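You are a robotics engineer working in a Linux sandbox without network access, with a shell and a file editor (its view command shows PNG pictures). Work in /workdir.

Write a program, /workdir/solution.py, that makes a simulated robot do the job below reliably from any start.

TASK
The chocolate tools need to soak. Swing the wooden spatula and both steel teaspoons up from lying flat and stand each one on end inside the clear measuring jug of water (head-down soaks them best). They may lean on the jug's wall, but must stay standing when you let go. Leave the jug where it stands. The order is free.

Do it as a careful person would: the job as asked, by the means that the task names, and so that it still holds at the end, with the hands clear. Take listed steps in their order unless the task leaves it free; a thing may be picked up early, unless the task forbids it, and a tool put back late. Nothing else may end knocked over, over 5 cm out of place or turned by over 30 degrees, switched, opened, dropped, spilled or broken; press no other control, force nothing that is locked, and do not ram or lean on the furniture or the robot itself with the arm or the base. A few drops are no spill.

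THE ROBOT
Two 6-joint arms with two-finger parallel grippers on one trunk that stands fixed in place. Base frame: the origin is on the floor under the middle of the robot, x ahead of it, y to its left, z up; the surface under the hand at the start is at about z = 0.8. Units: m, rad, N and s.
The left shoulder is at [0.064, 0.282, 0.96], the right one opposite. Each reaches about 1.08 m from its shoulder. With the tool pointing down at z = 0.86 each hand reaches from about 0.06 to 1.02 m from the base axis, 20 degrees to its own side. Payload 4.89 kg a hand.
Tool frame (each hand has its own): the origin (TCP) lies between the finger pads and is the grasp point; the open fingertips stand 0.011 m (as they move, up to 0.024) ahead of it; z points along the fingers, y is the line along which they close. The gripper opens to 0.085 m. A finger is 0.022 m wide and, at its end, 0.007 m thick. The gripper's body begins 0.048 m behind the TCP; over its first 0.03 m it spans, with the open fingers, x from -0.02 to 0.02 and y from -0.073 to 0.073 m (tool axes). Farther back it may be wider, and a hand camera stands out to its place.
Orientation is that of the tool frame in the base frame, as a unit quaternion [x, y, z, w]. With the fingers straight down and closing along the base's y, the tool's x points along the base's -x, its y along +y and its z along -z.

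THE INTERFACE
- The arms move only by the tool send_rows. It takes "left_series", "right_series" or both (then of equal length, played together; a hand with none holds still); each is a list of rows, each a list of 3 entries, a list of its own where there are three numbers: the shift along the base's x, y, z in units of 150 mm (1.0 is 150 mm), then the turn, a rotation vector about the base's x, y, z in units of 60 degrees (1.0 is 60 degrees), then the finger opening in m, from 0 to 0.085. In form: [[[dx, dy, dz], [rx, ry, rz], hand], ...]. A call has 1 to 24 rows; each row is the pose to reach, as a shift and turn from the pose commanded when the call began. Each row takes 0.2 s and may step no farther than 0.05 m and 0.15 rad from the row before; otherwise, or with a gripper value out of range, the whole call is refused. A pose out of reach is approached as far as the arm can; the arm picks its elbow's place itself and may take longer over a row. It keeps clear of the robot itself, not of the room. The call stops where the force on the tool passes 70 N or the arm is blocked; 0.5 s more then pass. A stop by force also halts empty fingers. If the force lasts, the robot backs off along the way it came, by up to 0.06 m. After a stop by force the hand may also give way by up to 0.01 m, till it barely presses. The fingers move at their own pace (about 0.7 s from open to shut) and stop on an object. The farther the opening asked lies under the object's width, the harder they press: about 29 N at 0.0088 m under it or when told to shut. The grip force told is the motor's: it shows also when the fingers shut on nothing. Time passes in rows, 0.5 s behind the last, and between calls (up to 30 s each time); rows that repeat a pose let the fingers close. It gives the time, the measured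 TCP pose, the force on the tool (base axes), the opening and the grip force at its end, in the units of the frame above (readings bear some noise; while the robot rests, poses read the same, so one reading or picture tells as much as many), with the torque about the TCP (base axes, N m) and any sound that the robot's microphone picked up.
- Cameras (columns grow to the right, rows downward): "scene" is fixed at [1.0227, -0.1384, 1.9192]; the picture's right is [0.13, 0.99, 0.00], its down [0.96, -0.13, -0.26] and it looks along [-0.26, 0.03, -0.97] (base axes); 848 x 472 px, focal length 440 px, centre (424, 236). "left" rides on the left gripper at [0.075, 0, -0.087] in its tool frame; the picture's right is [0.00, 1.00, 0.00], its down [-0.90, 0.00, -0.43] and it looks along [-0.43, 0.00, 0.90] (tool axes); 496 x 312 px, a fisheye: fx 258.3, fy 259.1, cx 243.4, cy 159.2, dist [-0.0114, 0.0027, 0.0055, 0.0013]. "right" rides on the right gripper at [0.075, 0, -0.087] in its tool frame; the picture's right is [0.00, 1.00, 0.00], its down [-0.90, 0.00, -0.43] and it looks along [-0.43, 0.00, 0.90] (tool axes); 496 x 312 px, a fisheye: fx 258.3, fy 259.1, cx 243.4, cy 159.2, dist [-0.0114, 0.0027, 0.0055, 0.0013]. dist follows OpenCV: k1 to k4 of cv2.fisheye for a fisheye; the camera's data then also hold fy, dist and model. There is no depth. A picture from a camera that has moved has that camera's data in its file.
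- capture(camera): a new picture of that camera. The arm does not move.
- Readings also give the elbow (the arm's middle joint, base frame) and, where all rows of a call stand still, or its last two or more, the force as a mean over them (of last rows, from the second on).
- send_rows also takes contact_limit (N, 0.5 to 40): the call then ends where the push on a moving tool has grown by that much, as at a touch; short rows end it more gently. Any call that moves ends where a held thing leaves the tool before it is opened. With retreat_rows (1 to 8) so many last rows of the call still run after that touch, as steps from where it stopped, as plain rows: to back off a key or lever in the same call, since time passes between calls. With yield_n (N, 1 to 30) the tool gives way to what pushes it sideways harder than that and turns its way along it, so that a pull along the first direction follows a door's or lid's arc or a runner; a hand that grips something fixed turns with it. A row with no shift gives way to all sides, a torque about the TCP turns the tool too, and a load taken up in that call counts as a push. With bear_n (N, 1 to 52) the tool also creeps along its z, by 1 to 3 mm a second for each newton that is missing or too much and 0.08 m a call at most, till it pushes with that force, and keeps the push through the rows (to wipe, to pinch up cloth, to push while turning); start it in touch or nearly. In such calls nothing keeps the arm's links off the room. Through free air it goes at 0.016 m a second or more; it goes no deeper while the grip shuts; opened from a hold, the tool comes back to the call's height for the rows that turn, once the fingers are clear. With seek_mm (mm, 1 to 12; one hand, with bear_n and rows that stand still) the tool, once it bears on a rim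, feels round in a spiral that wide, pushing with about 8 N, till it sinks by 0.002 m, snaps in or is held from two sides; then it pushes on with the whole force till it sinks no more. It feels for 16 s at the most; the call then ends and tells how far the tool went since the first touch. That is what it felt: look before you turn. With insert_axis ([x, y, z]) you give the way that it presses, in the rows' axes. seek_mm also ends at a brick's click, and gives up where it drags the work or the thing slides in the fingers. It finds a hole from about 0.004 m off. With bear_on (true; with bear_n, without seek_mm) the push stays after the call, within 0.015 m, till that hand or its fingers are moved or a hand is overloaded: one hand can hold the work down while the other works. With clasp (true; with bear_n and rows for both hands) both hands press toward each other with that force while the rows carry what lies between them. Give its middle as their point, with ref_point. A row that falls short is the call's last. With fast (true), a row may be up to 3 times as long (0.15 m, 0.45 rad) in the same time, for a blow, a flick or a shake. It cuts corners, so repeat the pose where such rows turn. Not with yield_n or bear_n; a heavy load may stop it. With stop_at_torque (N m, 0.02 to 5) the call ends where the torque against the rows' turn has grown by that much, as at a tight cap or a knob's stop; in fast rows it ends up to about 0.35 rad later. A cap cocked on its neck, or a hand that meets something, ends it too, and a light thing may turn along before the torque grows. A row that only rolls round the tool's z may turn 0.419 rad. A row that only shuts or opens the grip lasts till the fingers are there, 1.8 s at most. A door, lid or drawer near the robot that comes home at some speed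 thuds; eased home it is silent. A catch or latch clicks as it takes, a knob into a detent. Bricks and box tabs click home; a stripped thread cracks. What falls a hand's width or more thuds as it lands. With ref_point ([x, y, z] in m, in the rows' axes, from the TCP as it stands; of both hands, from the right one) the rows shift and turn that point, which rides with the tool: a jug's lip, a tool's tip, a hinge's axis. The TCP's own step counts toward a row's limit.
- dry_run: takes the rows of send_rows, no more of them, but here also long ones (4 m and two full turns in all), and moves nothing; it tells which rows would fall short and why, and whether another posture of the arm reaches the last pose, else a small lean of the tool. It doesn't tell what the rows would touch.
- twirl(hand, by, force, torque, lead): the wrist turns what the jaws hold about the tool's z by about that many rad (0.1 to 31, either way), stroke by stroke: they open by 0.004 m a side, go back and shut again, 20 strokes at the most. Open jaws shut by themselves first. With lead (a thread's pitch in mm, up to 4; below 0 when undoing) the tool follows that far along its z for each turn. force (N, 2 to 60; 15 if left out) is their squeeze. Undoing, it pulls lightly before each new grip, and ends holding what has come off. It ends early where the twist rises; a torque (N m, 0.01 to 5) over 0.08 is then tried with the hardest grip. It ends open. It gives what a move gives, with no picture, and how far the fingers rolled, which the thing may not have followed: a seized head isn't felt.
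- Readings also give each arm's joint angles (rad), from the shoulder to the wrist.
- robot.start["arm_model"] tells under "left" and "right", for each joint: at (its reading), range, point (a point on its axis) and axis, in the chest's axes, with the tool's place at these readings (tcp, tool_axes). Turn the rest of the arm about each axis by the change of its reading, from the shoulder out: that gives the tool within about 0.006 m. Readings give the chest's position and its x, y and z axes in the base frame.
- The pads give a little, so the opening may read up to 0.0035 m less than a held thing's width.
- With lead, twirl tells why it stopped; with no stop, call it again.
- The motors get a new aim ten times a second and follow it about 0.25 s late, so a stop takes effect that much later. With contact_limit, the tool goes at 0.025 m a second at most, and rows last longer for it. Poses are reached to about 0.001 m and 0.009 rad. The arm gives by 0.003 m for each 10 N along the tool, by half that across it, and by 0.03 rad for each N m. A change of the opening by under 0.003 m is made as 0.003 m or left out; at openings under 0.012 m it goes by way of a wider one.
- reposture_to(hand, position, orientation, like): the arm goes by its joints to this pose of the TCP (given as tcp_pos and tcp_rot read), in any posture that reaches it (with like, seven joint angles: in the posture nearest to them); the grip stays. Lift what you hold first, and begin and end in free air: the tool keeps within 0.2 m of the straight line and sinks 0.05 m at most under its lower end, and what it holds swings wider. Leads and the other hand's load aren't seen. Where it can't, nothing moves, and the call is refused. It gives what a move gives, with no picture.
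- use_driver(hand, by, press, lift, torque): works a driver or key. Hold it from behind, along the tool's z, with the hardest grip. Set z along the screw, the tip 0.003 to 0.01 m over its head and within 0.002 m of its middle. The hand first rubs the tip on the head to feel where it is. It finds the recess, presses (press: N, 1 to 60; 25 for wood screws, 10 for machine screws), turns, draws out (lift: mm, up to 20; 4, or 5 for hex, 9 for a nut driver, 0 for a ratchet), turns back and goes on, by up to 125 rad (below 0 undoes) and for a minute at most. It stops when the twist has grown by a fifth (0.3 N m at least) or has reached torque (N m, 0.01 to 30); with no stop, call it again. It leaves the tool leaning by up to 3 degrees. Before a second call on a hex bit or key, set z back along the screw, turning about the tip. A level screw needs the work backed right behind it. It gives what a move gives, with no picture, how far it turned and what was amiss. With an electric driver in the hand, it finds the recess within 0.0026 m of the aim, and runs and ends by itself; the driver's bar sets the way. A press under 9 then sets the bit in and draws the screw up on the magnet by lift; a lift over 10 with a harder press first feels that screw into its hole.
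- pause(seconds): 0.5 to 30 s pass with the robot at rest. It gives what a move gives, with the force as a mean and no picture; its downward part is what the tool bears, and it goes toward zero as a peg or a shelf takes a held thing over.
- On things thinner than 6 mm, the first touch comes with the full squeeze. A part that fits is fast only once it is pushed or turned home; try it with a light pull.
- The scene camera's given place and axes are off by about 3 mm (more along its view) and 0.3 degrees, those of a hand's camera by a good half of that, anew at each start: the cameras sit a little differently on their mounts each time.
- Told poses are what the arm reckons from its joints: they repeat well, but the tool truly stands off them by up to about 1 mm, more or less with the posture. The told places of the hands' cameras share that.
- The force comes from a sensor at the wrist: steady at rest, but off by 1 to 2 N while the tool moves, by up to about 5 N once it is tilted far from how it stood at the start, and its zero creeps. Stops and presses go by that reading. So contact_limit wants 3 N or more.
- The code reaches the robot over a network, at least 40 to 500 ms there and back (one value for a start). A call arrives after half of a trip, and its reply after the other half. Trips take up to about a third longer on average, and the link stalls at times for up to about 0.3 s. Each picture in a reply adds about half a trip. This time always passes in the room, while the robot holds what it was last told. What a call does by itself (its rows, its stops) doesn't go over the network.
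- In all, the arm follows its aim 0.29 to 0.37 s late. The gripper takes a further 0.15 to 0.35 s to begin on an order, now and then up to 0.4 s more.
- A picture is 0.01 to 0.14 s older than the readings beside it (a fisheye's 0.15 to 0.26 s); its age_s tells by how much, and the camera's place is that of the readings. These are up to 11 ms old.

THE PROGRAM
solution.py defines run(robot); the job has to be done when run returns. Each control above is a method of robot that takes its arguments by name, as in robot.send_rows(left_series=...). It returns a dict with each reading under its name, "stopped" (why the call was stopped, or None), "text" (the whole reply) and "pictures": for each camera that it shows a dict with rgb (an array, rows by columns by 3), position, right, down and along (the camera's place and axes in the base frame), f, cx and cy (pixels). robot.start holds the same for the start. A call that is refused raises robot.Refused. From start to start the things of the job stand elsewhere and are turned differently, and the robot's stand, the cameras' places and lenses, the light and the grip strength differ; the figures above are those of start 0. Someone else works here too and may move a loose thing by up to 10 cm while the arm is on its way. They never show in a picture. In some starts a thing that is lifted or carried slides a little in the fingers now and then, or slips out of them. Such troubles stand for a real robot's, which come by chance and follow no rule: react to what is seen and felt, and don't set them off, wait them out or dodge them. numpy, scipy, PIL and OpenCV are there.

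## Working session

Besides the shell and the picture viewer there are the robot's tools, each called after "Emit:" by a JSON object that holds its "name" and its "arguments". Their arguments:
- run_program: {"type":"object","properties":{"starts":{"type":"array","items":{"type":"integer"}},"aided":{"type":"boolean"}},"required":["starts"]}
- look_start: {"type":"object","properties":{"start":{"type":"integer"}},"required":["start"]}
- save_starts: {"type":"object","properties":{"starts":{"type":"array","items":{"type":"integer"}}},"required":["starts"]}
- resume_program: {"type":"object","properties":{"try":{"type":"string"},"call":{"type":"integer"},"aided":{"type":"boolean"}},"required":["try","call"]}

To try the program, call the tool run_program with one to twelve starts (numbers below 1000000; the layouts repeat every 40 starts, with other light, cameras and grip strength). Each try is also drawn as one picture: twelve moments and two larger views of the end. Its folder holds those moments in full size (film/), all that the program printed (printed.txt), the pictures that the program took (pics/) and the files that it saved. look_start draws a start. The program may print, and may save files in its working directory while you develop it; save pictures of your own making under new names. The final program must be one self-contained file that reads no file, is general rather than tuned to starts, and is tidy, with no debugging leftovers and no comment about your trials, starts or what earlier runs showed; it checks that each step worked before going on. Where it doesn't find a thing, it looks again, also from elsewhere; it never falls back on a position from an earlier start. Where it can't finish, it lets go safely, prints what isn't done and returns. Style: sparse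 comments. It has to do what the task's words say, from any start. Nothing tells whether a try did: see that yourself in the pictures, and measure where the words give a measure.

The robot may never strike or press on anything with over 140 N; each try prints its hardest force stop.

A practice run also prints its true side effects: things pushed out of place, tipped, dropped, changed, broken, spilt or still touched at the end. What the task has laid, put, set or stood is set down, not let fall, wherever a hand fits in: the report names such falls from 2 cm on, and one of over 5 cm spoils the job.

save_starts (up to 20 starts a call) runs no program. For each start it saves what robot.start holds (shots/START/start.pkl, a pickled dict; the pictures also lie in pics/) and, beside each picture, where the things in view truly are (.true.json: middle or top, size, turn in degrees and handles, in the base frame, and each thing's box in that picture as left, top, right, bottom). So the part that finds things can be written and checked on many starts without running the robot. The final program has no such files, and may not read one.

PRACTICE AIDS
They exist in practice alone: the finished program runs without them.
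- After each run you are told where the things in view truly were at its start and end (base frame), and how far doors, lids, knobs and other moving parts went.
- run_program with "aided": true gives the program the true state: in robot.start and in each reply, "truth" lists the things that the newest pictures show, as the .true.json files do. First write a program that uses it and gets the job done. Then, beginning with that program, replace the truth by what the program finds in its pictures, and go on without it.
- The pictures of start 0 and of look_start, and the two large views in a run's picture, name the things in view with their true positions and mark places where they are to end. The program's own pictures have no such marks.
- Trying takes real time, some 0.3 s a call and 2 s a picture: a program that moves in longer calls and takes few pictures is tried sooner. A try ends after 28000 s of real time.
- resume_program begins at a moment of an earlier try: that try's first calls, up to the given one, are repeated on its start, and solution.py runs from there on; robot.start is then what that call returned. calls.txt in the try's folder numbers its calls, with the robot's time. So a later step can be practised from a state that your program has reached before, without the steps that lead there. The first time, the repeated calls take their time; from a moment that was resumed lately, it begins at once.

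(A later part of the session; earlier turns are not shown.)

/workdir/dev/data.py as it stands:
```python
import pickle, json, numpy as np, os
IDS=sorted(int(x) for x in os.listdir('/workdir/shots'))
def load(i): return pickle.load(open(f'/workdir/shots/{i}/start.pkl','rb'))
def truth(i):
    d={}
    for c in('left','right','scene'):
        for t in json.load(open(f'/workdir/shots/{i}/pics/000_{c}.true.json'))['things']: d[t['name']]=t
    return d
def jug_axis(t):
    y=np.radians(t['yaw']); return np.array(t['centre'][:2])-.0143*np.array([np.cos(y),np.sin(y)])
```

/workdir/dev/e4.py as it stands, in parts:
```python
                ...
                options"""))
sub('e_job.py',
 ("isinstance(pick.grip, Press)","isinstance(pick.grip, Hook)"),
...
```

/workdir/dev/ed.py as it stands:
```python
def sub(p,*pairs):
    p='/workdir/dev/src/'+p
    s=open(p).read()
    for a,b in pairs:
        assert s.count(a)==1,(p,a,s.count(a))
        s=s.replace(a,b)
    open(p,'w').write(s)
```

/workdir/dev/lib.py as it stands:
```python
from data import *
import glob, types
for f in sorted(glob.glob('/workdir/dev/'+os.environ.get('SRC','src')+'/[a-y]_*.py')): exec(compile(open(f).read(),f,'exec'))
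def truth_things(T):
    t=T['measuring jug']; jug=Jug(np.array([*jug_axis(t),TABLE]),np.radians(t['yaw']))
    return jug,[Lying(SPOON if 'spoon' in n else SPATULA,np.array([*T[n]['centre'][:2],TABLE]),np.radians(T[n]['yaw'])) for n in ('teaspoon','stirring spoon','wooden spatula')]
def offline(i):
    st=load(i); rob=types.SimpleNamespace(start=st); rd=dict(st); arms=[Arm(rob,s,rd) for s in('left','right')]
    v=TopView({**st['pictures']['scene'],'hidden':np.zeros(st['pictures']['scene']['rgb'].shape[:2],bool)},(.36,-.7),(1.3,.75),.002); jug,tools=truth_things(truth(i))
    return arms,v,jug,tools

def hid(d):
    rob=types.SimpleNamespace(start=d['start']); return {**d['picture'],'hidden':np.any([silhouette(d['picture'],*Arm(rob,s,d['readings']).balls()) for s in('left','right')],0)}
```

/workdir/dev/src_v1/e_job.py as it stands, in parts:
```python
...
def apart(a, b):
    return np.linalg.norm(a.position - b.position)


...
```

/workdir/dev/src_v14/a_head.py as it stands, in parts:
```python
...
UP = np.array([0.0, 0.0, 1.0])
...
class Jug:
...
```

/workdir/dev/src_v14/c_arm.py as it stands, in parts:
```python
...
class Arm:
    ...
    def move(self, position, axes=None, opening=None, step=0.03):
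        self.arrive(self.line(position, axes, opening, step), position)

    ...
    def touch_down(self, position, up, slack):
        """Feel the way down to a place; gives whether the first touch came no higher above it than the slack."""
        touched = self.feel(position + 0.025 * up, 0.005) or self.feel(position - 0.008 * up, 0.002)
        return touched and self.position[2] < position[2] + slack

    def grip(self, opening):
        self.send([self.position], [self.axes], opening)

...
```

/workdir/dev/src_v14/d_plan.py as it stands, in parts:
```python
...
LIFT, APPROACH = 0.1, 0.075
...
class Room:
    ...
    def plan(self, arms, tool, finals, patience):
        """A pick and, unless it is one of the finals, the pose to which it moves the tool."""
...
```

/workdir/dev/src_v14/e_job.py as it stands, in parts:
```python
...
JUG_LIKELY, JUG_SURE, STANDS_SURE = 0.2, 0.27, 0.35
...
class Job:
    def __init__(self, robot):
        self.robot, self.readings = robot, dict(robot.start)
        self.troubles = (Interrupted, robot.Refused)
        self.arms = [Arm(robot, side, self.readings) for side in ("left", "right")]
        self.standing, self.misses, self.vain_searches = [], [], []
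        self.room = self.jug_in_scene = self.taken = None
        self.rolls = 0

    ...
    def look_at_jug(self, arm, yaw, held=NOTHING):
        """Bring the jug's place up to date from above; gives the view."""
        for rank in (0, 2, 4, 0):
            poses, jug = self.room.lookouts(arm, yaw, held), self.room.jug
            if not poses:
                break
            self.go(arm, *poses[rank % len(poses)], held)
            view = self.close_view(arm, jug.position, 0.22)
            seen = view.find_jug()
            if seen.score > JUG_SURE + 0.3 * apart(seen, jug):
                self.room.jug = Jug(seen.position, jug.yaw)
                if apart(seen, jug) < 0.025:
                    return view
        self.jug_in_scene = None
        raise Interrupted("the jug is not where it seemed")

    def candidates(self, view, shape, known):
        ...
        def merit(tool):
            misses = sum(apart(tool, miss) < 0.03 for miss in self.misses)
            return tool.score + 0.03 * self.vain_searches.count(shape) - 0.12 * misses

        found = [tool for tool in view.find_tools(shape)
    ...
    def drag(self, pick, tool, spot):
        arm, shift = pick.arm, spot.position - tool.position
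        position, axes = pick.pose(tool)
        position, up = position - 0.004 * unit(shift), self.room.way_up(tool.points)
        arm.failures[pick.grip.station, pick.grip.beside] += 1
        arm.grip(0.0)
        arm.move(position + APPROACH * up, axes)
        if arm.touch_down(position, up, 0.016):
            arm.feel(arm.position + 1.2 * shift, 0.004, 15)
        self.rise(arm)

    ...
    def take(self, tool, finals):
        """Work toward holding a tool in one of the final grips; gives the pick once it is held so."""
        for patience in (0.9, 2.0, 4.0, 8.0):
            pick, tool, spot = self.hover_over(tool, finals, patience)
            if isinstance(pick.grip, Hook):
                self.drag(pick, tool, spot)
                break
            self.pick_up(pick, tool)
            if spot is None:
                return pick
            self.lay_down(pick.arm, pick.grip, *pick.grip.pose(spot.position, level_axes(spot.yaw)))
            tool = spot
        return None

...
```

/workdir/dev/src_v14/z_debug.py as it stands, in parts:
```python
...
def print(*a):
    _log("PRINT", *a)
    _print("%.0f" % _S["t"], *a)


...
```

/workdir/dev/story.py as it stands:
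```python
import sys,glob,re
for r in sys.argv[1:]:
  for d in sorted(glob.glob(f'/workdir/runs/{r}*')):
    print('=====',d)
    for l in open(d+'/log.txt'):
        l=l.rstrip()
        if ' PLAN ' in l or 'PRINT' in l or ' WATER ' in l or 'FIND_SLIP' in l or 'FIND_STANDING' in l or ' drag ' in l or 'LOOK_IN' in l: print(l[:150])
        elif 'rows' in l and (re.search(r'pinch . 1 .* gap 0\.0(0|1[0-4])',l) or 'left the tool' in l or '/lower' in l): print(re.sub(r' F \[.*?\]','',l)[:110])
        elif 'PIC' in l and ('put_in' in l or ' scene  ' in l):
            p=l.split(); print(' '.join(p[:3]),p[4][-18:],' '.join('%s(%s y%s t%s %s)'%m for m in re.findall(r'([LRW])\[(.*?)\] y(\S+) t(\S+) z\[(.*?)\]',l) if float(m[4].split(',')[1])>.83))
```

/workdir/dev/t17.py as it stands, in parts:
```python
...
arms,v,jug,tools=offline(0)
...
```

View /workdir/dev/z.png

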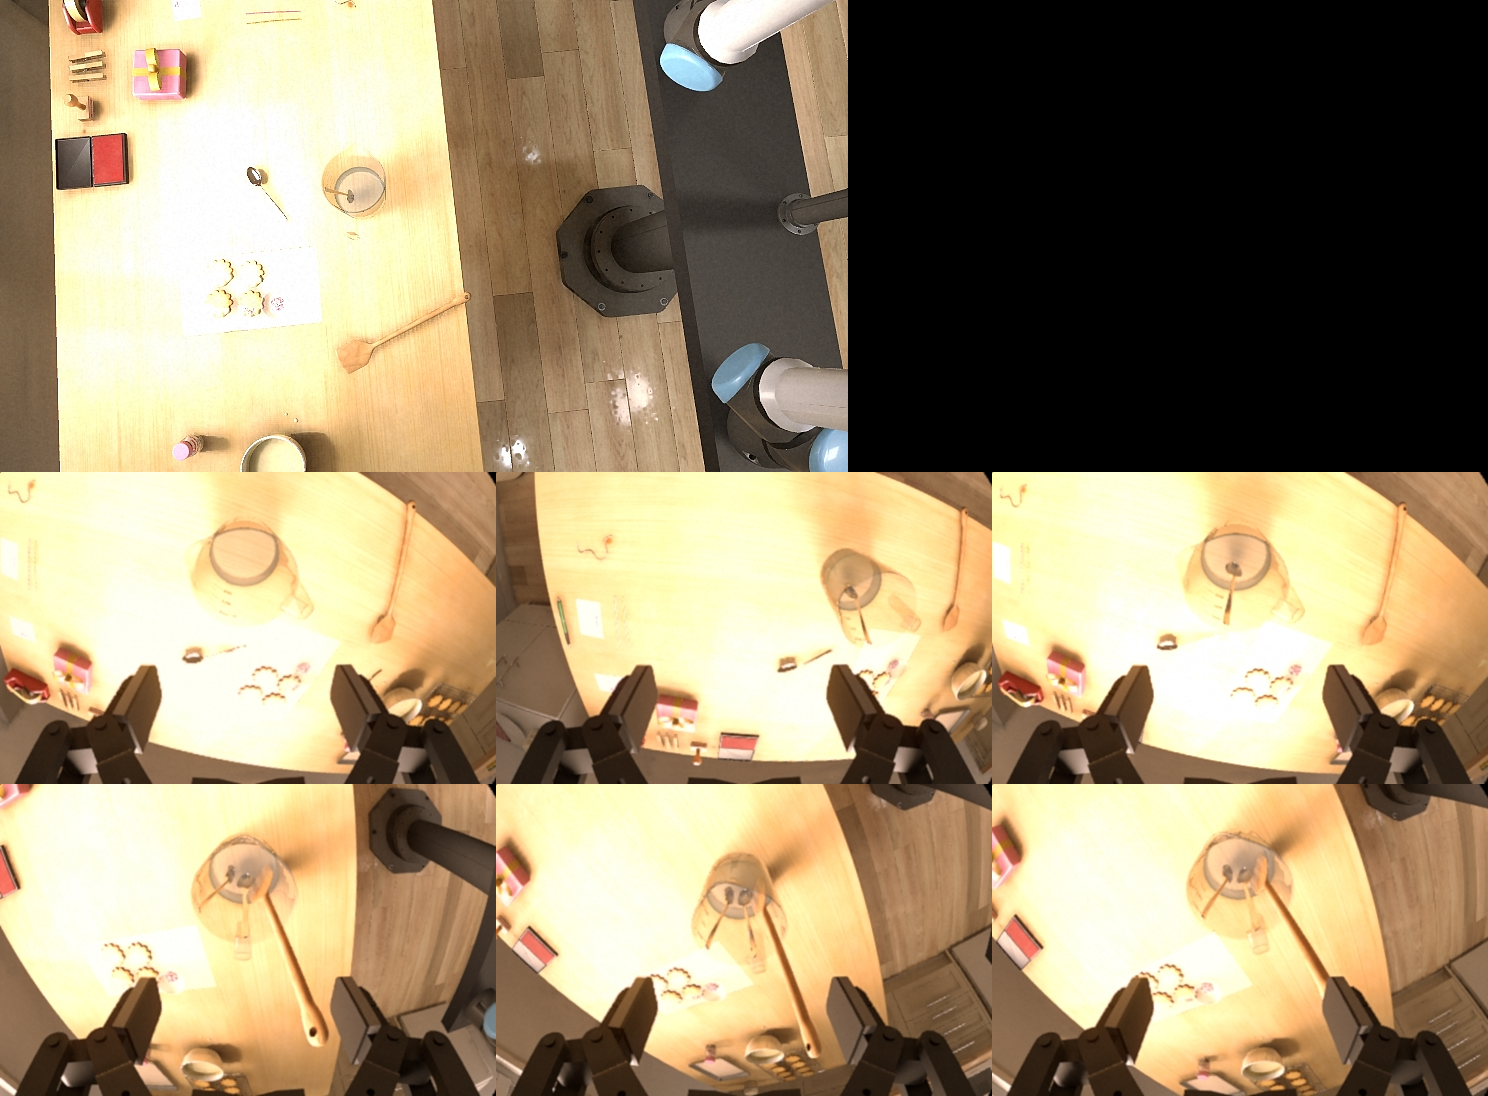

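```bash
cd /workdir/dev; python story.py 051_start1085 | cut -c1-200 | head -120
```

```text
===== /workdir/runs/051_start1085
  10.0 PLAN [Hook(right u0.046 tilt15 rev0 skew-108 c0.16) beside 0.000, teaspoon(0.993 -0.182 y165 s1.00)] 6.9s
  56.1 PLAN [Hook(right u0.046 tilt15 rev0 skew-120 c0.28) beside 0.000, teaspoon(0.981 -0.147 y165 s1.00)] 2.6s
 101.1 PLAN [Hook(right u0.046 tilt15 rev0 skew-108 c0.30) beside 0.000, teaspoon(0.992 -0.216 y162 s1.00)] 2.4s
 145.7 PLAN [Hook(right u0.005 tilt15 rev0 skew-144 c1.64) beside 0.024, teaspoon(1.000 -0.178 y162 s1.00)] 3.3s
 163.6 PLAN [Hook(right u0.046 tilt15 rev0 skew-180 c0.59) beside 0.000, teaspoon(0.969 -0.179 y164 s1.00)] 3.8s
 215.8 PLAN [Hook(right u0.005 tilt15 rev0 skew-144 c1.65) beside 0.024, teaspoon(1.000 -0.178 y162 s1.00)] 2.8s
 232.0 PLAN [Hook(right u0.046 tilt15 rev0 skew-180 c0.59) beside 0.000, teaspoon(0.969 -0.179 y164 s1.00)] 4.0s
 283.3 PLAN [Grip(left u0.003 tilt-25 rev0 skew0 c0.17), teaspoon(0.786 0.200 y60 s1.00)] 2.0s
 334.0 PLAN [Grip(right u-0.033 tilt56 rev0 skew0 c0.00), None] 0.0s
375.4 PIC 17 put_in/look_at_jug L(0.775, -0.19, 1.042 y177 t65 0.976, 1.108)
 375.4 FIND_SLIP [0.0, 0.025] 0.1s
 385.1   rows put_in/lower r 8 [0.831, -0.2679, 0.9401] gap 0.0081
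 389.6   rows put_in/lower r 24 [0.8306, -0.2685, 0.9214] gap 0.0081 TOUCH
390.8 PIC 18 put_in/lower L(0.84, -0.268, 0.873 y173 t83 0.803, 0.943)
401.8 PIC 19 let_go/look_at_jug L(0.847, -0.268, 0.872 y172 t77 0.802, 0.942)
 401.8 FIND_STANDING [0.009, 0.780] 0.0s
 407.1 PLAN [Hook(right u0.005 tilt15 rev0 skew-144 c1.54) beside 0.024, teaspoon(1.001 -0.178 y162 s1.00)] 3.1s
 423.4 PLAN [Hook(right u0.046 tilt15 rev0 skew-180 c0.60) beside 0.000, teaspoon(0.970 -0.179 y164 s1.00)] 5.4s
 476.8 PLAN [Hook(right u0.005 tilt15 rev0 skew-144 c1.58) beside 0.024, teaspoon(1.001 -0.178 y162 s1.00)] 3.8s
 495.8 PLAN [Hook(right u0.046 tilt15 rev0 skew-180 c0.60) beside 0.000, teaspoon(0.969 -0.179 y164 s1.00)] 2.6s
 545.7 PLAN [Hook(right u0.005 tilt15 rev0 skew-144 c1.66) beside 0.024, teaspoon(1.001 -0.178 y162 s1.00)] 3.2s
 562.1 PLAN [Hook(right u0.046 tilt15 rev0 skew-180 c0.60) beside 0.000, teaspoon(0.970 -0.179 y164 s1.00)] 3.2s
 613.4 PLAN [Hook(right u0.005 tilt15 rev0 skew-144 c1.60) beside 0.024, teaspoon(1.001 -0.178 y162 s1.00)] 3.6s
 631.6 PLAN [Hook(right u0.046 tilt15 rev0 skew-180 c0.60) beside 0.000, teaspoon(0.970 -0.179 y164 s1.00)] 3.0s
 680.9 PLAN [Hook(right u0.005 tilt15 rev0 skew-144 c1.64) beside 0.024, teaspoon(1.001 -0.178 y162 s1.00)] 3.8s
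 698.7 PLAN [Hook(right u0.046 tilt15 rev0 skew-180 c0.60) beside 0.000, teaspoon(0.970 -0.179 y164 s1.00)] 2.6s
 748.5 PLAN [Hook(right u0.005 tilt15 rev0 skew-144 c1.63) beside 0.024, teaspoon(1.001 -0.178 y162 s1.00)] 2.5s
 764.3 PLAN [Hook(right u0.046 tilt15 rev0 skew-180 c0.60) beside 0.000, teaspoon(0.970 -0.179 y164 s1.00)] 2.9s
 815.3 PLAN [Hook(right u0.005 tilt15 rev0 skew-144 c1.63) beside 0.024, teaspoon(1.001 -0.178 y162 s1.00)] 2.5s
 832.1 PLAN [Hook(right u0.046 tilt15 rev0 skew-180 c0.59) beside 0.000, teaspoon(0.970 -0.179 y164 s1.00)] 3.2s
 883.1 PLAN [Hook(right u0.005 tilt15 rev0 skew-144 c1.56) beside 0.024, teaspoon(1.001 -0.178 y162 s1.00)] 2.4s
 898.8 PLAN [Hook(right u0.046 tilt15 rev0 skew-180 c0.58) beside 0.000, teaspoon(0.971 -0.178 y164 s1.00)] 3.0s
 949.7 PLAN [Hook(right u0.005 tilt15 rev0 skew-144 c1.56) beside 0.024, teaspoon(1.001 -0.178 y162 s1.00)] 2.5s
 965.5 PLAN [Hook(right u0.046 tilt15 rev0 skew-180 c0.59) beside 0.000, teaspoon(0.971 -0.178 y164 s1.00)] 3.3s
1017.1 PLAN [Hook(right u0.005 tilt15 rev0 skew-144 c1.64) beside 0.024, teaspoon(1.001 -0.177 y163 s1.00)] 2.6s
1032.9 PLAN [Hook(right u0.046 tilt15 rev0 skew-180 c0.58) beside 0.000, teaspoon(0.971 -0.178 y164 s1.00)] 3.2s
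1084.5 PLAN [Hook(right u0.005 tilt15 rev0 skew-144 c1.60) beside 0.024, teaspoon(1.002 -0.178 y162 s1.00)] 2.5s
1102.0 PLAN [Hook(right u0.046 tilt15 rev0 skew-180 c0.58) beside 0.000, teaspoon(0.971 -0.178 y164 s1.00)] 2.6s
1151.9 PLAN [Hook(right u0.005 tilt15 rev0 skew-144 c1.56) beside 0.024, teaspoon(1.002 -0.177 y162 s1.00)] 3.5s
1170.4 PLAN [Hook(right u0.046 tilt15 rev0 skew-180 c0.58) beside 0.000, teaspoon(0.972 -0.179 y164 s1.00)] 2.7s
1220.9 PLAN [Hook(right u0.005 tilt15 rev0 skew-144 c1.52) beside 0.024, teaspoon(1.002 -0.177 y162 s1.00)] 3.5s
1239.3 PLAN [Hook(right u0.046 tilt15 rev0 skew-180 c0.58) beside 0.000, teaspoon(0.972 -0.178 y164 s1.00)] 3.8s
1291.1 PLAN [Hook(right u0.005 tilt15 rev0 skew-144 c1.56) beside 0.024, teaspoon(1.002 -0.177 y162 s1.00)] 4.1s
1310.5 PLAN [Hook(right u0.046 tilt15 rev0 skew-180 c0.58) beside 0.000, teaspoon(0.971 -0.178 y164 s1.00)] 3.1s
1360.5 PLAN [Hook(right u0.005 tilt15 rev0 skew-144 c1.60) beside 0.024, teaspoon(1.003 -0.177 y163 s1.00)] 2.9s
1377.3 PLAN [Hook(right u0.046 tilt15 rev0 skew-180 c0.58) beside 0.000, teaspoon(0.972 -0.178 y164 s1.00)] 3.5s
1429.3 PLAN [Hook(right u0.005 tilt15 rev0 skew-144 c1.61) beside 0.024, teaspoon(1.004 -0.178 y163 s1.00)] 2.6s
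1461.8 PRINT Trying again: the way of the right hand is out of reach
1463.6 PRINT Backing off: the way of the right hand is out of reach
1473.9 PLAN [Hook(left u0.046 tilt56 rev0 skew120 c3.39) beside 0.000, teaspoon(0.961 -0.149 y-165 s1.00)] 2.6s
1519.1 PLAN [Grip(right u0.003 tilt-25 rev0 skew50 c2.41), teaspoon(0.716 -0.040 y80 s1.00)] 2.5s
1534.5 PLAN [Grip(right u0.003 tilt-15 rev0 skew0 c1.10), teaspoon(0.751 -0.080 y40 s1.00)] 1.8s
1578.6 PLAN [Grip(right u-0.033 tilt56 rev0 skew0 c0.03), None] 0.0s
1609.0 PIC 73 put_in/look_at_jug L(0.847, -0.268, 0.872 y172 t77 0.802, 0.942) R(0.74, -0.222, 1.043 y73 t67 0.975, 1.111)
1609.0 FIND_SLIP [0.0, 0.006] 0.0s
1618.7   rows put_in/lower r 8 [0.8059, -0.2866, 0.9393] gap 0.0081
1623.1   rows put_in/lower r 24 [0.8063, -0.2866, 0.9213] gap 0.0081 TOUCH
1624.2 PIC 74 put_in/lower L(0.847, -0.268, 0.872 y172 t77 0.802, 0.942) R(0.805, -0.297, 0.873 y56 t85 0.802, 0.944)
1635.8 PIC 75 let_go/look_at_jug L(0.847, -0.268, 0.872 y172 t77 0.802, 0.942) R(0.805, -0.305, 0.872 y73 t79 0.801, 0.943)
1635.8 FIND_STANDING [4.546, 0.584] 0.0s
1641.4 PLAN [Grip(left u-0.035 tilt50 rev0 skew10 c0.43), None] 0.1s
1678.3 PIC 78 put_in/look_at_jug L(0.847, -0.268, 0.872 y172 t77 0.802, 0.942) R(0.805, -0.305, 0.872 y73 t79 0.801, 0.943) W(0.736, -0.101, 1.12 y136 t72 0.976, 1.264)
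1678.3 FIND_SLIP [-0.002, 0.006] 0.0s
1688.2   rows put_in/lower l 8 [0.7574, -0.221, 1.0111] gap 0.0115
1692.2   rows put_in/lower l 24 [0.7577, -0.2216, 0.9961] gap 0.0115 TOUCH
1693.3 PIC 79 put_in/lower L(0.847, -0.268, 0.872 y172 t77 0.802, 0.942) R(0.805, -0.305, 0.872 y73 t79 0.801, 0.943) W(0.777, -0.237, 0.951 y-32 t97 0.802, 1.1)
1700.0 PIC 80 put_in/let_go L(0.847, -0.268, 0.872 y172 t77 0.802, 0.942) R(0.805, -0.305, 0.872 y73 t79 0.801, 0.943) W(0.774, -0.234, 0.951 y-35 t99 0.802, 1.099)
1700.0 FIND_STANDING [2.406, 0.982] 0.0s
1705.7 PRINT The spatula and both teaspoons stand in the jug.
1705.7 PIC 81 L[0.847, L(0.847, -0.268, 0.872 y172 t77 0.802, 0.942) R(0.805, -0.305, 0.872 y73 t79 0.801, 0.943) W(0.774, -0.234, 0.951 y-35 t99 0.802, 1.099)
```

```bash
cd /workdir/dev; awk '$1>=140 && $1<=284' ../runs/051_start1085/log.txt | cut -c1-210; cat > t80.py <<'EOF'
from lib import *
import pickle
from PIL import Image
d='/workdir/runs/051_start1085'
def ld(n): return pickle.load(open(f'{d}/c{n:03d}.pkl','rb'))
M=Image.new('RGB',(496*3,472+312*2))
M.paste(Image.fromarray(ld(1)['picture']['rgb']),(0,0))
for i,n in enumerate((3,5,7,9,10,12)):
    M.paste(Image.fromarray(ld(n)['picture']['rgb']),(i%3*496,472+i//3*312))
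M.save('z.png')
EOF
python t80.py
```

```text
 144.5   rows clear_hands/withdraw/park r 20 [0.484, -0.5986, 1.1795] gap 0.016 F [0.1, 0.7, 0.4]  
 145.7 PIC 8 scene survey L[0.979, 0.176, 0.807] y-165 t0 z[0.8, 0.814] J[0.816, -0.284, 0.872] y-74 t0 z[0.8, 0.945] R[0.995, -0.224, 0.807] y165 t18 z[0.796, 0.819] W[0.679, 0.247, 0.806] y93 t0 z[0.8, 0.811]
 145.7 FIND_JUG jug(0.816 -0.271 y288 s0.43) 0.6s
 145.7 FIND_TOOLS [spatula(0.682 0.246 y92 s0.76), spatula(0.653 0.350 y109 s0.39), spatula(0.679 0.225 y95 s0.31), spatula(0.961 0.588 y-90 s0.30)] 3.0s
 145.7 FIND_TOOLS [teaspoon(1.000 -0.228 y162 s0.75), teaspoon(0.985 0.171 y-166 s0.75), teaspoon(0.683 0.193 y-88 s0.52), teaspoon(0.680 0.253 y-88 s0.51)] 3.9s
 145.7 SURVEY teaspoon(1.000 -0.228 y162 s0.75) 9.9s
 145.7 PLAN [Hook(right u0.005 tilt15 rev0 skew-144 c1.64) beside 0.024, teaspoon(1.000 -0.178 y162 s1.00)] 3.3s
 160.0   rows take/hover_over/go r 20 [1.0023, -0.2431, 0.9473] gap 0.016 F [-0.2, 0.1, 0.4]  
 162.5   rows take/hover_over/go r 1 [1.0024, -0.2433, 0.947] gap 0.0851 F [-0.3, 0.4, 0.3]  
 163.6 PIC 9 right take/hover_over L[0.979, 0.176, 0.807] y-165 t0 z[0.8, 0.814] J[0.816, -0.284, 0.872] y-74 t0 z[0.8, 0.945] R[0.995, -0.224, 0.807] y165 t18 z[0.796, 0.819] W[0.679, 0.247, 0.806] y93 t0 z[0.
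 163.6 FIND_TOOLS [teaspoon(0.994 -0.222 y164 s0.90), teaspoon(0.906 -0.193 y-20 s0.46), teaspoon(0.822 -0.318 y53 s0.37), teaspoon(0.840 -0.393 y94 s0.35)] 2.3s
 163.6 SPOT_AGAIN teaspoon(0.994 -0.222 y164 s0.90) 2.3s
 163.6 PLAN [Hook(right u0.046 tilt15 rev0 skew-180 c0.59) beside 0.000, teaspoon(0.969 -0.179 y164 s1.00)] 3.8s
 175.7   rows take/hover_over/go r 24 [0.9868, -0.2241, 0.9495] gap 0.0851 F [-0.1, 0.7, 0.3]  
 181.5   rows take/hover_over/go r 24 [0.9692, -0.2054, 0.9506] gap 0.0851 F [0.0, 0.2, 0.2]  
 183.1   rows take/hover_over/go r 3 [0.9675, -0.2025, 0.9519] gap 0.0851 F [-0.3, 0.0, 0.7]  
 184.4 PIC 10 right take/hover_over L[0.979, 0.176, 0.807] y-165 t0 z[0.8, 0.814] J[0.816, -0.284, 0.872] y-74 t0 z[0.8, 0.945] R[0.995, -0.224, 0.807] y165 t18 z[0.796, 0.819] W[0.679, 0.247, 0.806] y93 t0 z[0
 184.4 FIND_TOOLS [teaspoon(0.994 -0.222 y164 s0.87), teaspoon(0.805 -0.217 y-36 s0.40), teaspoon(0.808 -0.283 y47 s0.32), teaspoon(0.951 -0.057 y-22 s0.32)] 2.4s
 184.4 SPOT_AGAIN teaspoon(0.994 -0.222 y164 s0.87) 2.4s
 189.1   rows take/drag r 1 [0.9675, -0.2024, 0.952] gap 0.0 F [0.1, 0.2, 0.9]  
 190.6   rows take/drag r 2 [0.9645, -0.209, 0.9015] gap 0.0 F [0.4, 0.9, 0.6]  
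 193.8   rows take/drag r 11 [0.9586, -0.2122, 0.851] gap 0.0 F [-0.5, 0.9, 1.5]  
 193.8 NEAR take/drag hand 26 links 16
 197.1   rows take/drag r 17 [0.9562, -0.2139, 0.8344] gap 0.0 F [-1.0, 1.0, 2.1] TOUCH 
 201.1   rows take/drag r 15 [0.9267, -0.1623, 0.8341] gap 0.0 F [0.5, 1.2, 0.2]  
 203.3   rows take/drag/rise r 6 [0.9443, -0.147, 0.9111] gap 0.0 F [-0.9, -0.1, 0.3]  
 205.1   rows clear_hands/withdraw r 1 [0.9443, -0.1469, 0.9112] gap 0.016 F [-1.2, 0.2, 0.5]  
 206.1   rows clear_hands/withdraw/rise r 1 [0.9443, -0.147, 0.9112] gap 0.016 F [-0.8, 0.2, 0.2]  
 211.9   rows clear_hands/withdraw/park r 24 [0.5952, -0.4902, 1.2023] gap 0.016 F [0.4, 1.5, 0.1]  
 214.6   rows clear_hands/withdraw/park r 8 [0.4832, -0.5994, 1.1793] gap 0.016 F [0.5, 1.0, 0.4]  
 215.8 PIC 11 scene survey L[0.979, 0.176, 0.807] y-165 t0 z[0.8, 0.814] J[0.816, -0.284, 0.872] y-74 t0 z[0.8, 0.945] R[0.995, -0.224, 0.807] y165 t18 z[0.796, 0.819] W[0.679, 0.247, 0.806] y93 t0 z[0.8, 0.811
 215.8 FIND_JUG jug(0.816 -0.271 y285 s0.42) 0.2s
 215.8 FIND_TOOLS [spatula(0.682 0.246 y92 s0.76), spatula(0.652 0.356 y109 s0.39), spatula(0.683 0.221 y92 s0.32), spatula(0.961 0.588 y-90 s0.31)] 2.1s
 215.8 FIND_TOOLS [teaspoon(1.000 -0.228 y162 s0.76), teaspoon(0.985 0.171 y-166 s0.74), teaspoon(0.680 0.248 y-88 s0.51), teaspoon(0.683 0.191 y-89 s0.51)] 3.3s
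 215.8 SURVEY teaspoon(1.000 -0.228 y162 s0.76) 7.8s
 215.8 PLAN [Hook(right u0.005 tilt15 rev0 skew-144 c1.65) beside 0.024, teaspoon(1.000 -0.178 y162 s1.00)] 2.8s
 229.0   rows take/hover_over/go r 20 [1.0032, -0.2425, 0.9469] gap 0.016 F [-0.3, 0.9, 0.4]  
 230.9   rows take/hover_over/go r 1 [1.0033, -0.2426, 0.9473] gap 0.0851 F [0.2, 0.5, 0.7]  
 232.0 PIC 12 right take/hover_over L[0.979, 0.176, 0.807] y-165 t0 z[0.8, 0.814] J[0.816, -0.284, 0.872] y-74 t0 z[0.8, 0.945] R[0.995, -0.224, 0.807] y165 t18 z[0.796, 0.819] W[0.679, 0.247, 0.806] y93 t0 z[0
 232.0 FIND_TOOLS [teaspoon(0.994 -0.222 y164 s0.89), teaspoon(0.907 -0.192 y-21 s0.44), teaspoon(0.823 -0.317 y55 s0.37), teaspoon(0.925 -0.031 y-54 s0.37)] 2.2s
 232.0 SPOT_AGAIN teaspoon(0.994 -0.222 y164 s0.89) 2.2s
 232.0 PLAN [Hook(right u0.046 tilt15 rev0 skew-180 c0.59) beside 0.000, teaspoon(0.969 -0.179 y164 s1.00)] 4.0s
 244.0   rows take/hover_over/go r 24 [0.9867, -0.2244, 0.9492] gap 0.0851 F [0.0, 0.8, 0.5]  
 249.8   rows take/hover_over/go r 24 [0.9695, -0.2045, 0.9519] gap 0.0851 F [-0.1, 0.8, -0.2]  
 251.4   rows take/hover_over/go r 3 [0.9679, -0.2029, 0.9512] gap 0.0851 F [0.3, 0.6, 0.7]  
 252.6 PIC 13 right take/hover_over L[0.979, 0.176, 0.807] y-165 t0 z[0.8, 0.814] J[0.816, -0.284, 0.872] y-74 t0 z[0.8, 0.945] R[0.995, -0.224, 0.807] y165 t18 z[0.796, 0.819] W[0.679, 0.247, 0.806] y93 t0 z[0
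 252.6 FIND_TOOLS [teaspoon(0.994 -0.221 y164 s0.86), teaspoon(0.805 -0.217 y-35 s0.40), teaspoon(0.818 -0.292 y60 s0.34), teaspoon(0.950 -0.056 y-23 s0.32)] 2.5s
 252.6 SPOT_AGAIN teaspoon(0.994 -0.221 y164 s0.86) 2.5s
 257.5   rows take/drag r 1 [0.9679, -0.203, 0.9511] gap 0.0 F [0.3, 0.7, 0.6]  
 259.1   rows take/drag r 2 [0.9639, -0.2086, 0.9018] gap 0.0 F [0.5, 0.5, 0.6]  
 262.3   rows take/drag r 11 [0.9587, -0.2122, 0.8512] gap 0.0 F [-0.2, 1.0, 0.8]  
 262.3 NEAR take/drag hand 27 links 16
 265.6   rows take/drag r 17 [0.9571, -0.2138, 0.8347] gap 0.0 F [0.0, 0.8, 0.7] TOUCH 
 269.7   rows take/drag r 15 [0.9269, -0.1619, 0.8339] gap 0.0 F [0.3, 0.5, -0.1]  
 271.9   rows take/drag/rise r 6 [0.9448, -0.1474, 0.9116] gap 0.0 F [-0.3, 0.8, 0.0]  
 273.4   rows clear_hands/withdraw r 1 [0.9448, -0.1475, 0.9117] gap 0.016 F [-0.5, 1.1, -0.3]  
 279.2   rows clear_hands/withdraw/park r 24 [0.6057, -0.4791, 1.1998] gap 0.016 F [0.2, 0.6, 0.2]  
 282.1   rows clear_hands/withdraw/park r 9 [0.4836, -0.5993, 1.1794] gap 0.016 F [0.4, 0.8, 0.6]  
 283.3 PIC 14 scene survey L[0.979, 0.176, 0.807] y-165 t0 z[0.8, 0.814] J[0.816, -0.284, 0.872] y-74 t0 z[0.8, 0.945] R[0.995, -0.224, 0.807] y165 t18 z[0.796, 0.819] W[0.679, 0.247, 0.806] y93 t0 z[0.8, 0.811
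 283.3 FIND_JUG jug(0.816 -0.270 y288 s0.44) 0.2s
 283.3 FIND_TOOLS [spatula(0.682 0.246 y92 s0.76), spatula(0.644 0.518 y-104 s0.33), spatula(0.683 0.219 y92 s0.32), spatula(0.959 0.587 y-89 s0.30)] 3.9s
 283.3 FIND_TOOLS [teaspoon(0.985 0.171 y-166 s0.75), teaspoon(1.001 -0.228 y162 s0.74), teaspoon(0.683 0.195 y-88 s0.51), teaspoon(0.680 0.248 y-88 s0.51)] 3.3s
 283.3 SURVEY teaspoon(0.985 0.171 y-166 s0.75) 9.8s
 283.3 PLAN [Grip(left u0.003 tilt-25 rev0 skew0 c0.17), teaspoon(0.786 0.200 y60 s1.00)] 2.0s
```

View /workdir/dev/z.png

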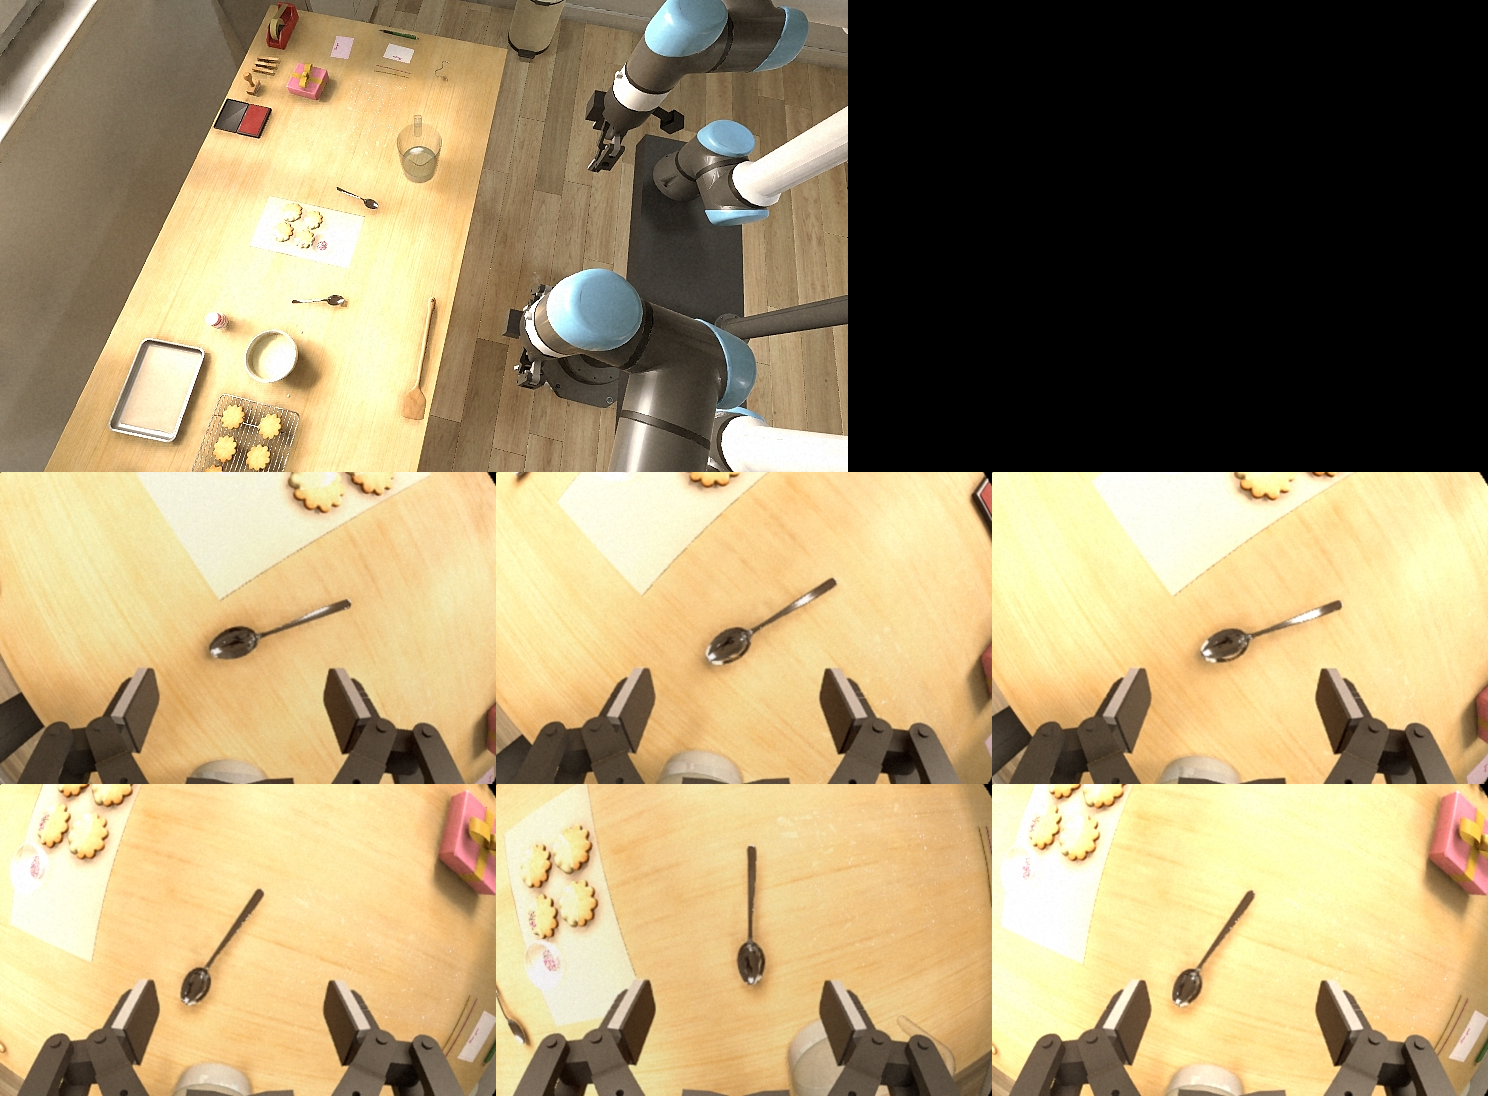

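```bash
cd /workdir/dev; cat > t81.py <<'EOF'
import glob,re,numpy as np,os
rows=[]
for d in sorted(glob.glob('/workdir/runs/*')):
    f=d+'/log.txt'
    if not os.path.exists(f): continue
    L=open(f).read().split('\n'); plan=None; last=None; pend=None; touch=None
    for l in L:
        m=re.search(r'PLAN \[Hook\((\w+) u(\S+) tilt(\S+) rev\d skew(\S+) c(\S+)\) beside (\S+), teaspoon\((\S+) (\S+) y(\S+)',l)
        if m: plan=m.groups()
        if 'PIC' in l:
            T={k:(np.array(eval(c)),float(y)) for k,c,y in re.findall(r'([LR])(\[.*?\]) y(\S+)',l)}
            if pend and pend[1] in T:
                p,k,(c0,y0),tz,stroke,F=pend; c1,y1=T[k]
                way=stroke/np.linalg.norm(stroke)
                rows.append((os.path.basename(d),p[1],p[5],p[2],p[3],round(np.degrees(abs((np.arctan2(way[1],way[0])-np.radians(y0)+np.pi)%(2*np.pi)-np.pi))),round(1000*(c1-c0)[:2]@way),round(1000*np.linalg.norm(stroke)),round((y1-y0+180)%360-180),tz,F))
                pend=None
            last={**(last or {}),**T}
        m=re.search(r'rows \S*drag . (\d+) (\[.*?\]) gap \S+ F (\[.*?\]) ?(TOUCH)?',l)
        if m and plan and last:
            pos=np.array(eval(m[2]))
            if touch is not None and int(m[1])>=8 and abs(pos[2]-touch[2])<.004 and np.linalg.norm(pos-touch)>.005:
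                k=min(last,key=lambda k:np.linalg.norm(last[k][0][:2]-touch[:2]))
                t=np.radians(float(plan[2]))
                pend=(plan,k,last[k],round(1000*(touch[2]-.8-.0245*np.cos(t)-.011*np.sin(t)),1),(pos-touch)[:2],m[3]); touch=None
            elif m[4]: touch=pos
prev=None
for r in rows:
    print(*r)
EOF
python t81.py | awk '{print}' | column -t | head -150
```

```text
bash: column: command not found
```

```bash
cd /workdir/dev; python t81.py | cut -c1-110 | head -170
```

```text
021_start120 0.005 0.024 35 108 58 35 53 -1 -0.5 [-1.4, -0.2, 0.4]
021_start120 -0.025 0.024 35 96 47 31 62 23 -0.6 [-1.2, 0.7, 0.1]
021_start120 0.005 -0.024 35 84 96 53 64 -10 -0.4 [-2.4, 0.6, 2.3]
021_start120 0.005 0.024 35 84 69 37 54 -3 -0.5 [-1.9, 0.3, 0.6]
021_start120 0.005 0.024 35 84 34 0 60 0 -0.7 [-2.4, 1.4, 0.4]
021_start120 0.005 0.024 35 84 31 0 66 0 -0.6 [-1.8, 2.2, 2.6]
021_start121 0.005 0.024 48 96 59 48 62 3 -0.9 [-0.8, 0.1, 0.7]
021_start121 -0.025 0.024 48 132 61 39 62 33 -1.3 [0.0, -0.4, 1.3]
021_start121 0.005 -0.024 35 -72 57 40 59 2 0.0 [0.2, 0.6, 0.6]
021_start121 0.005 0.024 15 -48 53 50 64 -8 0.1 [-0.1, -0.3, -0.1]
021_start121 0.005 0.024 15 -48 82 0 55 0 -0.9 [0.0, 0.7, 0.4]
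021_start121 0.005 0.024 15 -48 151 0 61 0 -1.1 [-0.9, -0.2, 1.6]
021_start122 0.005 0.024 35 12 118 26 62 22 -1.4 [-0.5, -1.2, 0.1]
021_start122 -0.025 0.024 35 96 74 33 58 28 -0.8 [-0.8, 1.0, 1.0]
021_start122 0.005 0.024 35 72 141 12 62 15 -0.7 [-1.0, 0.3, 0.8]
021_start122 -0.025 -0.024 15 0 119 19 63 -17 -0.6 [0.1, -0.5, 1.4]
021_start122 -0.025 -0.024 15 0 101 0 59 0 -0.9 [-0.6, 0.5, 1.3]
021_start122 -0.025 -0.024 15 0 98 0 51 0 -1.2 [-0.8, 0.7, 0.3]
021_start124 -0.025 0.024 15 0 126 12 53 14 0.2 [0.7, 0.6, 0.4]
021_start124 0.005 -0.024 15 0 75 46 59 -2 -1.1 [0.2, -0.8, 0.4]
021_start124 0.005 -0.024 35 0 102 42 67 -30 0.4 [1.4, -0.4, 0.3]
021_start124 -0.025 -0.024 15 12 105 35 67 -29 0.1 [1.0, 0.0, 0.1]
021_start124 -0.025 -0.024 15 12 178 0 52 0 -1.0 [0.3, -0.9, -0.8]
021_start124 -0.025 -0.024 15 12 47 0 60 0 -1.1 [0.9, -0.3, -0.3]
021_start131 0.005 -0.024 35 -96 54 70 53 -2 -0.5 [0.2, 0.5, -0.6]
021_start131 -0.025 -0.024 15 12 123 16 59 -17 0.8 [0.4, -0.6, 1.2]
021_start131 0.005 0.024 35 12 122 20 53 18 0.7 [1.1, -0.6, 2.0]
021_start131 0.005 -0.024 35 0 122 21 60 -21 0.6 [0.9, -0.8, 1.8]
021_start131 0.005 -0.024 35 0 14 0 65 0 0.5 [0.9, 0.3, 0.6]
021_start131 0.005 -0.024 35 0 12 0 60 0 0.4 [0.8, 0.4, 0.5]
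021_start139 0.005 -0.024 15 72 64 74 62 -4 -0.1 [0.0, 0.9, 1.0]
021_start139 0.005 -0.024 48 -144 63 47 63 -1 0.5 [-1.7, -2.2, -1.7]
021_start139 -0.025 -0.024 48 -144 61 41 64 -30 -0.4 [0.0, -1.2, 0.6]
021_start139 0.005 -0.024 35 -108 66 42 64 -3 -0.3 [-0.3, -1.4, -0.9]
021_start139 0.046 0.000 48 -144 0 45 56 0 4.7 [1.8, -0.1, 1.1]
021_start139 0.046 0.000 48 -144 109 0 56 0 1.7 [0.8, -0.4, 0.5]
021_start139 0.046 0.000 48 -144 13 0 62 0 1.8 [0.1, 1.3, 3.4]
022_start130 0.046 0.000 56 96 96 53 55 0 3.5 [0.0, 3.0, 4.1]
022_start179 0.046 0.000 56 -108 60 8 55 -2 5.6 [0.6, 1.8, -0.8]
022_start179 0.046 0.000 48 -132 97 50 53 2 4.0 [1.4, 0.9, 0.8]
024_start29 0.046 0.000 56 108 84 4 50 -6 4.3 [2.5, -0.7, -0.4]
025_start29 0.046 0.000 48 -96 100 8 57 11 4.5 [2.0, -0.5, -0.1]
025_start29 0.046 0.000 56 120 76 16 51 -11 4.2 [2.9, -0.4, 0.7]
031_start139 0.046 0.000 56 -108 35 39 60 -7 5.1 [-0.2, -1.3, -1.4]
031_start81 0.046 0.000 48 96 90 50 54 -2 4.1 [1.5, -0.7, 4.9]
032_start10 0.046 0.000 56 96 92 43 45 -1 3.3 [-1.0, 1.9, 2.8]
032_start81 0.046 0.000 48 96 89 51 54 0 4.0 [1.4, -0.8, 5.8]
033_start60 0.046 0.000 15 84 85 54 58 -2 2.3 [-0.5, -0.7, 1.6]
033_start69 0.046 0.000 48 96 78 47 50 0 3.1 [1.8, 2.2, -0.9]
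034_start283 0.046 0.000 56 84 92 8 50 -8 3.7 [1.4, 0.0, 4.9]
034_start285 0.046 0.000 15 -96 18 45 58 -1 5.0 [0.2, -0.7, -0.4]
034_start285 0.046 0.000 35 132 12 51 59 0 4.2 [-0.5, 2.5, 0.2]
034_start299 0.046 0.000 48 -132 40 42 60 1 4.3 [0.9, 0.8, -1.5]
037_start323 0.046 0.000 56 84 60 40 61 0 4.8 [-0.2, 0.6, 2.1]
037_start323 0.046 0.000 56 84 87 61 62 0 4.6 [-1.0, 1.3, 5.1]
037_start325 0.046 0.000 15 -96 16 48 58 -1 5.3 [0.2, -0.5, -0.5]
037_start327 0.046 0.000 35 -48 67 60 63 2 3.8 [3.4, 0.5, 3.5]
037_start330 0.046 0.000 48 108 94 4 59 -4 4.7 [1.3, 2.1, -3.7]
037_start330 0.046 0.000 56 108 96 56 57 -1 4.2 [2.7, 3.4, -1.5]
037_start332 0.046 0.000 35 84 98 57 60 -2 3.3 [-0.2, 1.4, 2.0]
037_start336 0.046 0.000 48 132 7 46 59 -3 5.0 [1.9, -1.7, -3.2]
041_start114 -0.025 -0.024 35 -60 131 15 60 -12 1.4 [-0.2, -0.9, 2.3]
041_start117 0.046 0.000 56 60 86 59 64 -3 3.9 [-2.0, 2.4, 2.5]
041_start34 -0.025 -0.024 48 -60 114 16 62 -19 0.4 [-0.2, 0.3, 2.0]
041_start367 0.046 0.000 35 -48 70 39 59 6 3.4 [-0.6, 0.5, -1.1]
041_start367 0.046 0.000 35 72 110 58 59 -1 2.5 [0.8, 1.3, 1.6]
041_start70 0.046 0.000 48 -96 80 56 60 0 3.1 [1.0, -0.6, 3.4]
041_start74 -0.025 -0.024 35 -60 128 13 63 -14 -0.4 [1.6, 0.6, 2.2]
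041_start77 0.046 0.000 48 48 108 9 59 -9 4.6 [0.9, 0.6, 0.7]
042_start283 0.046 0.000 56 84 91 1 50 0 3.7 [1.0, -0.6, 4.5]
042_start283 0.046 0.000 56 84 93 6 51 -3 4.3 [0.6, 0.6, 4.1]
042_start283 0.005 0.024 56 96 52 45 52 1 -0.5 [0.7, 0.8, 6.3]
042_start283 0.005 -0.024 56 96 97 43 69 -22 0.5 [0.2, -0.4, 4.5]
042_start283 0.046 0.000 48 96 29 34 52 -13 4.4 [1.7, 0.2, 4.7]
042_start283 0.046 0.000 48 108 15 48 51 2 2.6 [2.1, 0.6, 4.8]
042_start283 -0.025 0.024 48 108 53 33 55 26 -0.5 [2.6, 0.1, 4.1]
042_start283 -0.025 0.024 56 96 105 20 50 22 -0.4 [0.8, 0.6, 4.2]
042_start99 0.046 0.000 48 -132 34 46 59 -5 4.3 [0.5, 1.1, 1.7]
051_start1076 0.046 0.000 48 132 20 46 60 -2 4.9 [-0.7, -0.4, 0.7]
051_start1085 0.046 0.000 15 -108 137 62 69 3 3.3 [-1.0, 1.1, 2.9]
051_start1085 0.046 0.000 15 -120 52 28 50 -4 4.6 [0.1, 0.0, 0.3]
051_start1085 0.046 0.000 15 -108 114 63 67 1 2.7 [0.3, 2.1, 3.1]
051_start1085 0.046 0.000 15 -180 45 0 59 0 7.9 [0.5, 1.2, 0.2]
051_start1085 0.046 0.000 15 -180 45 0 60 0 8.2 [0.3, 0.5, -0.1]
051_start1085 0.046 0.000 15 -180 45 0 59 0 8.2 [0.4, 0.0, -0.4]
051_start1085 0.046 0.000 15 -180 44 0 60 0 8.2 [0.2, 0.5, 0.2]
051_start1085 0.046 0.000 15 -180 45 0 60 0 8.0 [0.4, 1.1, -0.1]
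051_start1085 0.046 0.000 15 -180 44 0 60 0 8.2 [0.0, 0.8, 0.0]
051_start1085 0.046 0.000 15 -180 44 -1 59 0 7.9 [0.0, 0.4, 0.3]
051_start1085 0.046 0.000 15 -180 44 0 59 0 8.2 [0.4, 1.0, 0.4]
051_start1085 0.046 0.000 15 -180 44 0 60 0 8.3 [0.3, 0.8, 0.1]
051_start1085 0.046 0.000 15 -180 45 0 60 0 8.0 [0.1, 0.8, -0.2]
051_start1085 0.046 0.000 15 -180 45 -1 59 0 7.6 [0.7, 1.4, -0.1]
051_start1085 0.046 0.000 15 -180 45 1 60 0 8.1 [1.2, 0.3, 0.1]
051_start1085 0.046 0.000 15 -180 44 0 60 0 8.3 [1.2, 0.9, -0.1]
051_start1085 0.046 0.000 15 -180 45 0 59 0 8.2 [0.0, 0.8, 0.4]
051_start1085 0.046 0.000 15 -180 44 0 59 0 8.3 [1.2, 1.2, -0.3]
051_start1085 0.046 0.000 15 -180 45 -1 60 0 8.1 [0.2, 1.0, -0.1]
051_start1085 0.046 0.000 15 -180 44 0 61 0 7.9 [0.2, 1.2, 0.1]
051_start1085 0.005 0.024 15 -144 84 54 52 33 -0.7 [-0.1, 0.4, 0.0]
051_start1085 0.046 0.000 56 120 49 32 52 -6 5.0 [-1.6, 0.5, 0.6]
051_start1090 0.046 0.000 56 96 61 48 53 -3 3.4 [2.4, -1.2, -1.8]
051_start1093 0.046 0.000 56 -168 9 56 63 2 3.8 [-0.7, -0.8, 1.8]
```

```bash
cd /workdir/dev; cat > e1.py <<'EOF'
from ed import sub
sub('e_job.py',
("""        self.standing, self.misses, self.vain_searches = [], [], []
""","""        self.standing, self.misses, self.vain_searches, self.jug_sightings, self.moved = [], [], [], [], []
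"""),
("""            if seen.score > JUG_SURE + 0.3 * apart(seen, jug):
                self.room.jug = Jug(seen.position, jug.yaw)
""","""            trust = 0.15 * any(apart(seen, past) < 0.008 for past in self.jug_sightings)
            if seen.score + trust + 0.03 * self.vain_searches.count(Jug) > JUG_SURE + 0.3 * apart(seen, jug):
                self.room.jug = Jug(seen.position, jug.yaw)
                self.jug_sightings.append(seen)
"""),
("""            return tool.score + 0.03 * self.vain_searches.count(shape) - 0.12 * misses
""","""            expected = any(spot.shape is shape and apart(tool, spot) < 0.03 for spot in self.moved)
            return tool.score + 0.08 * expected + 0.03 * self.vain_searches.count(shape) - 0.12 * misses
"""),
("""        arm.failures[pick.grip.station, pick.grip.beside] += 1
        arm.grip(0.0)
        arm.move(position + APPROACH * up, axes)
        if arm.touch_down(position, up, 0.016):
""","""        arm.failures[hook.station, hook.beside] += 1
        arm.grip(0.0)
        arm.move(position + APPROACH * up, axes)
        if arm.touch_down(position, up, 0.016):
            if not hook.beside:
                # Pressing on the bowl keeps the fingertips from riding out of it.
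                arm.move(arm.position - 0.3 * (arm.position - position)[2] * UP)
"""),
("""        arm, shift = pick.arm, spot.position - tool.position
""","""        arm, hook, shift = pick.arm, pick.grip, spot.position - tool.position
"""),
("""            if isinstance(pick.grip, Hook):
                self.drag(pick, tool, spot)
""","""            self.moved += [spot] if spot else []
            if isinstance(pick.grip, Hook):
                self.drag(pick, tool, spot)
"""))
EOF
python e1.py && ./build.sh
```

```text
1594 ../solution.py
```

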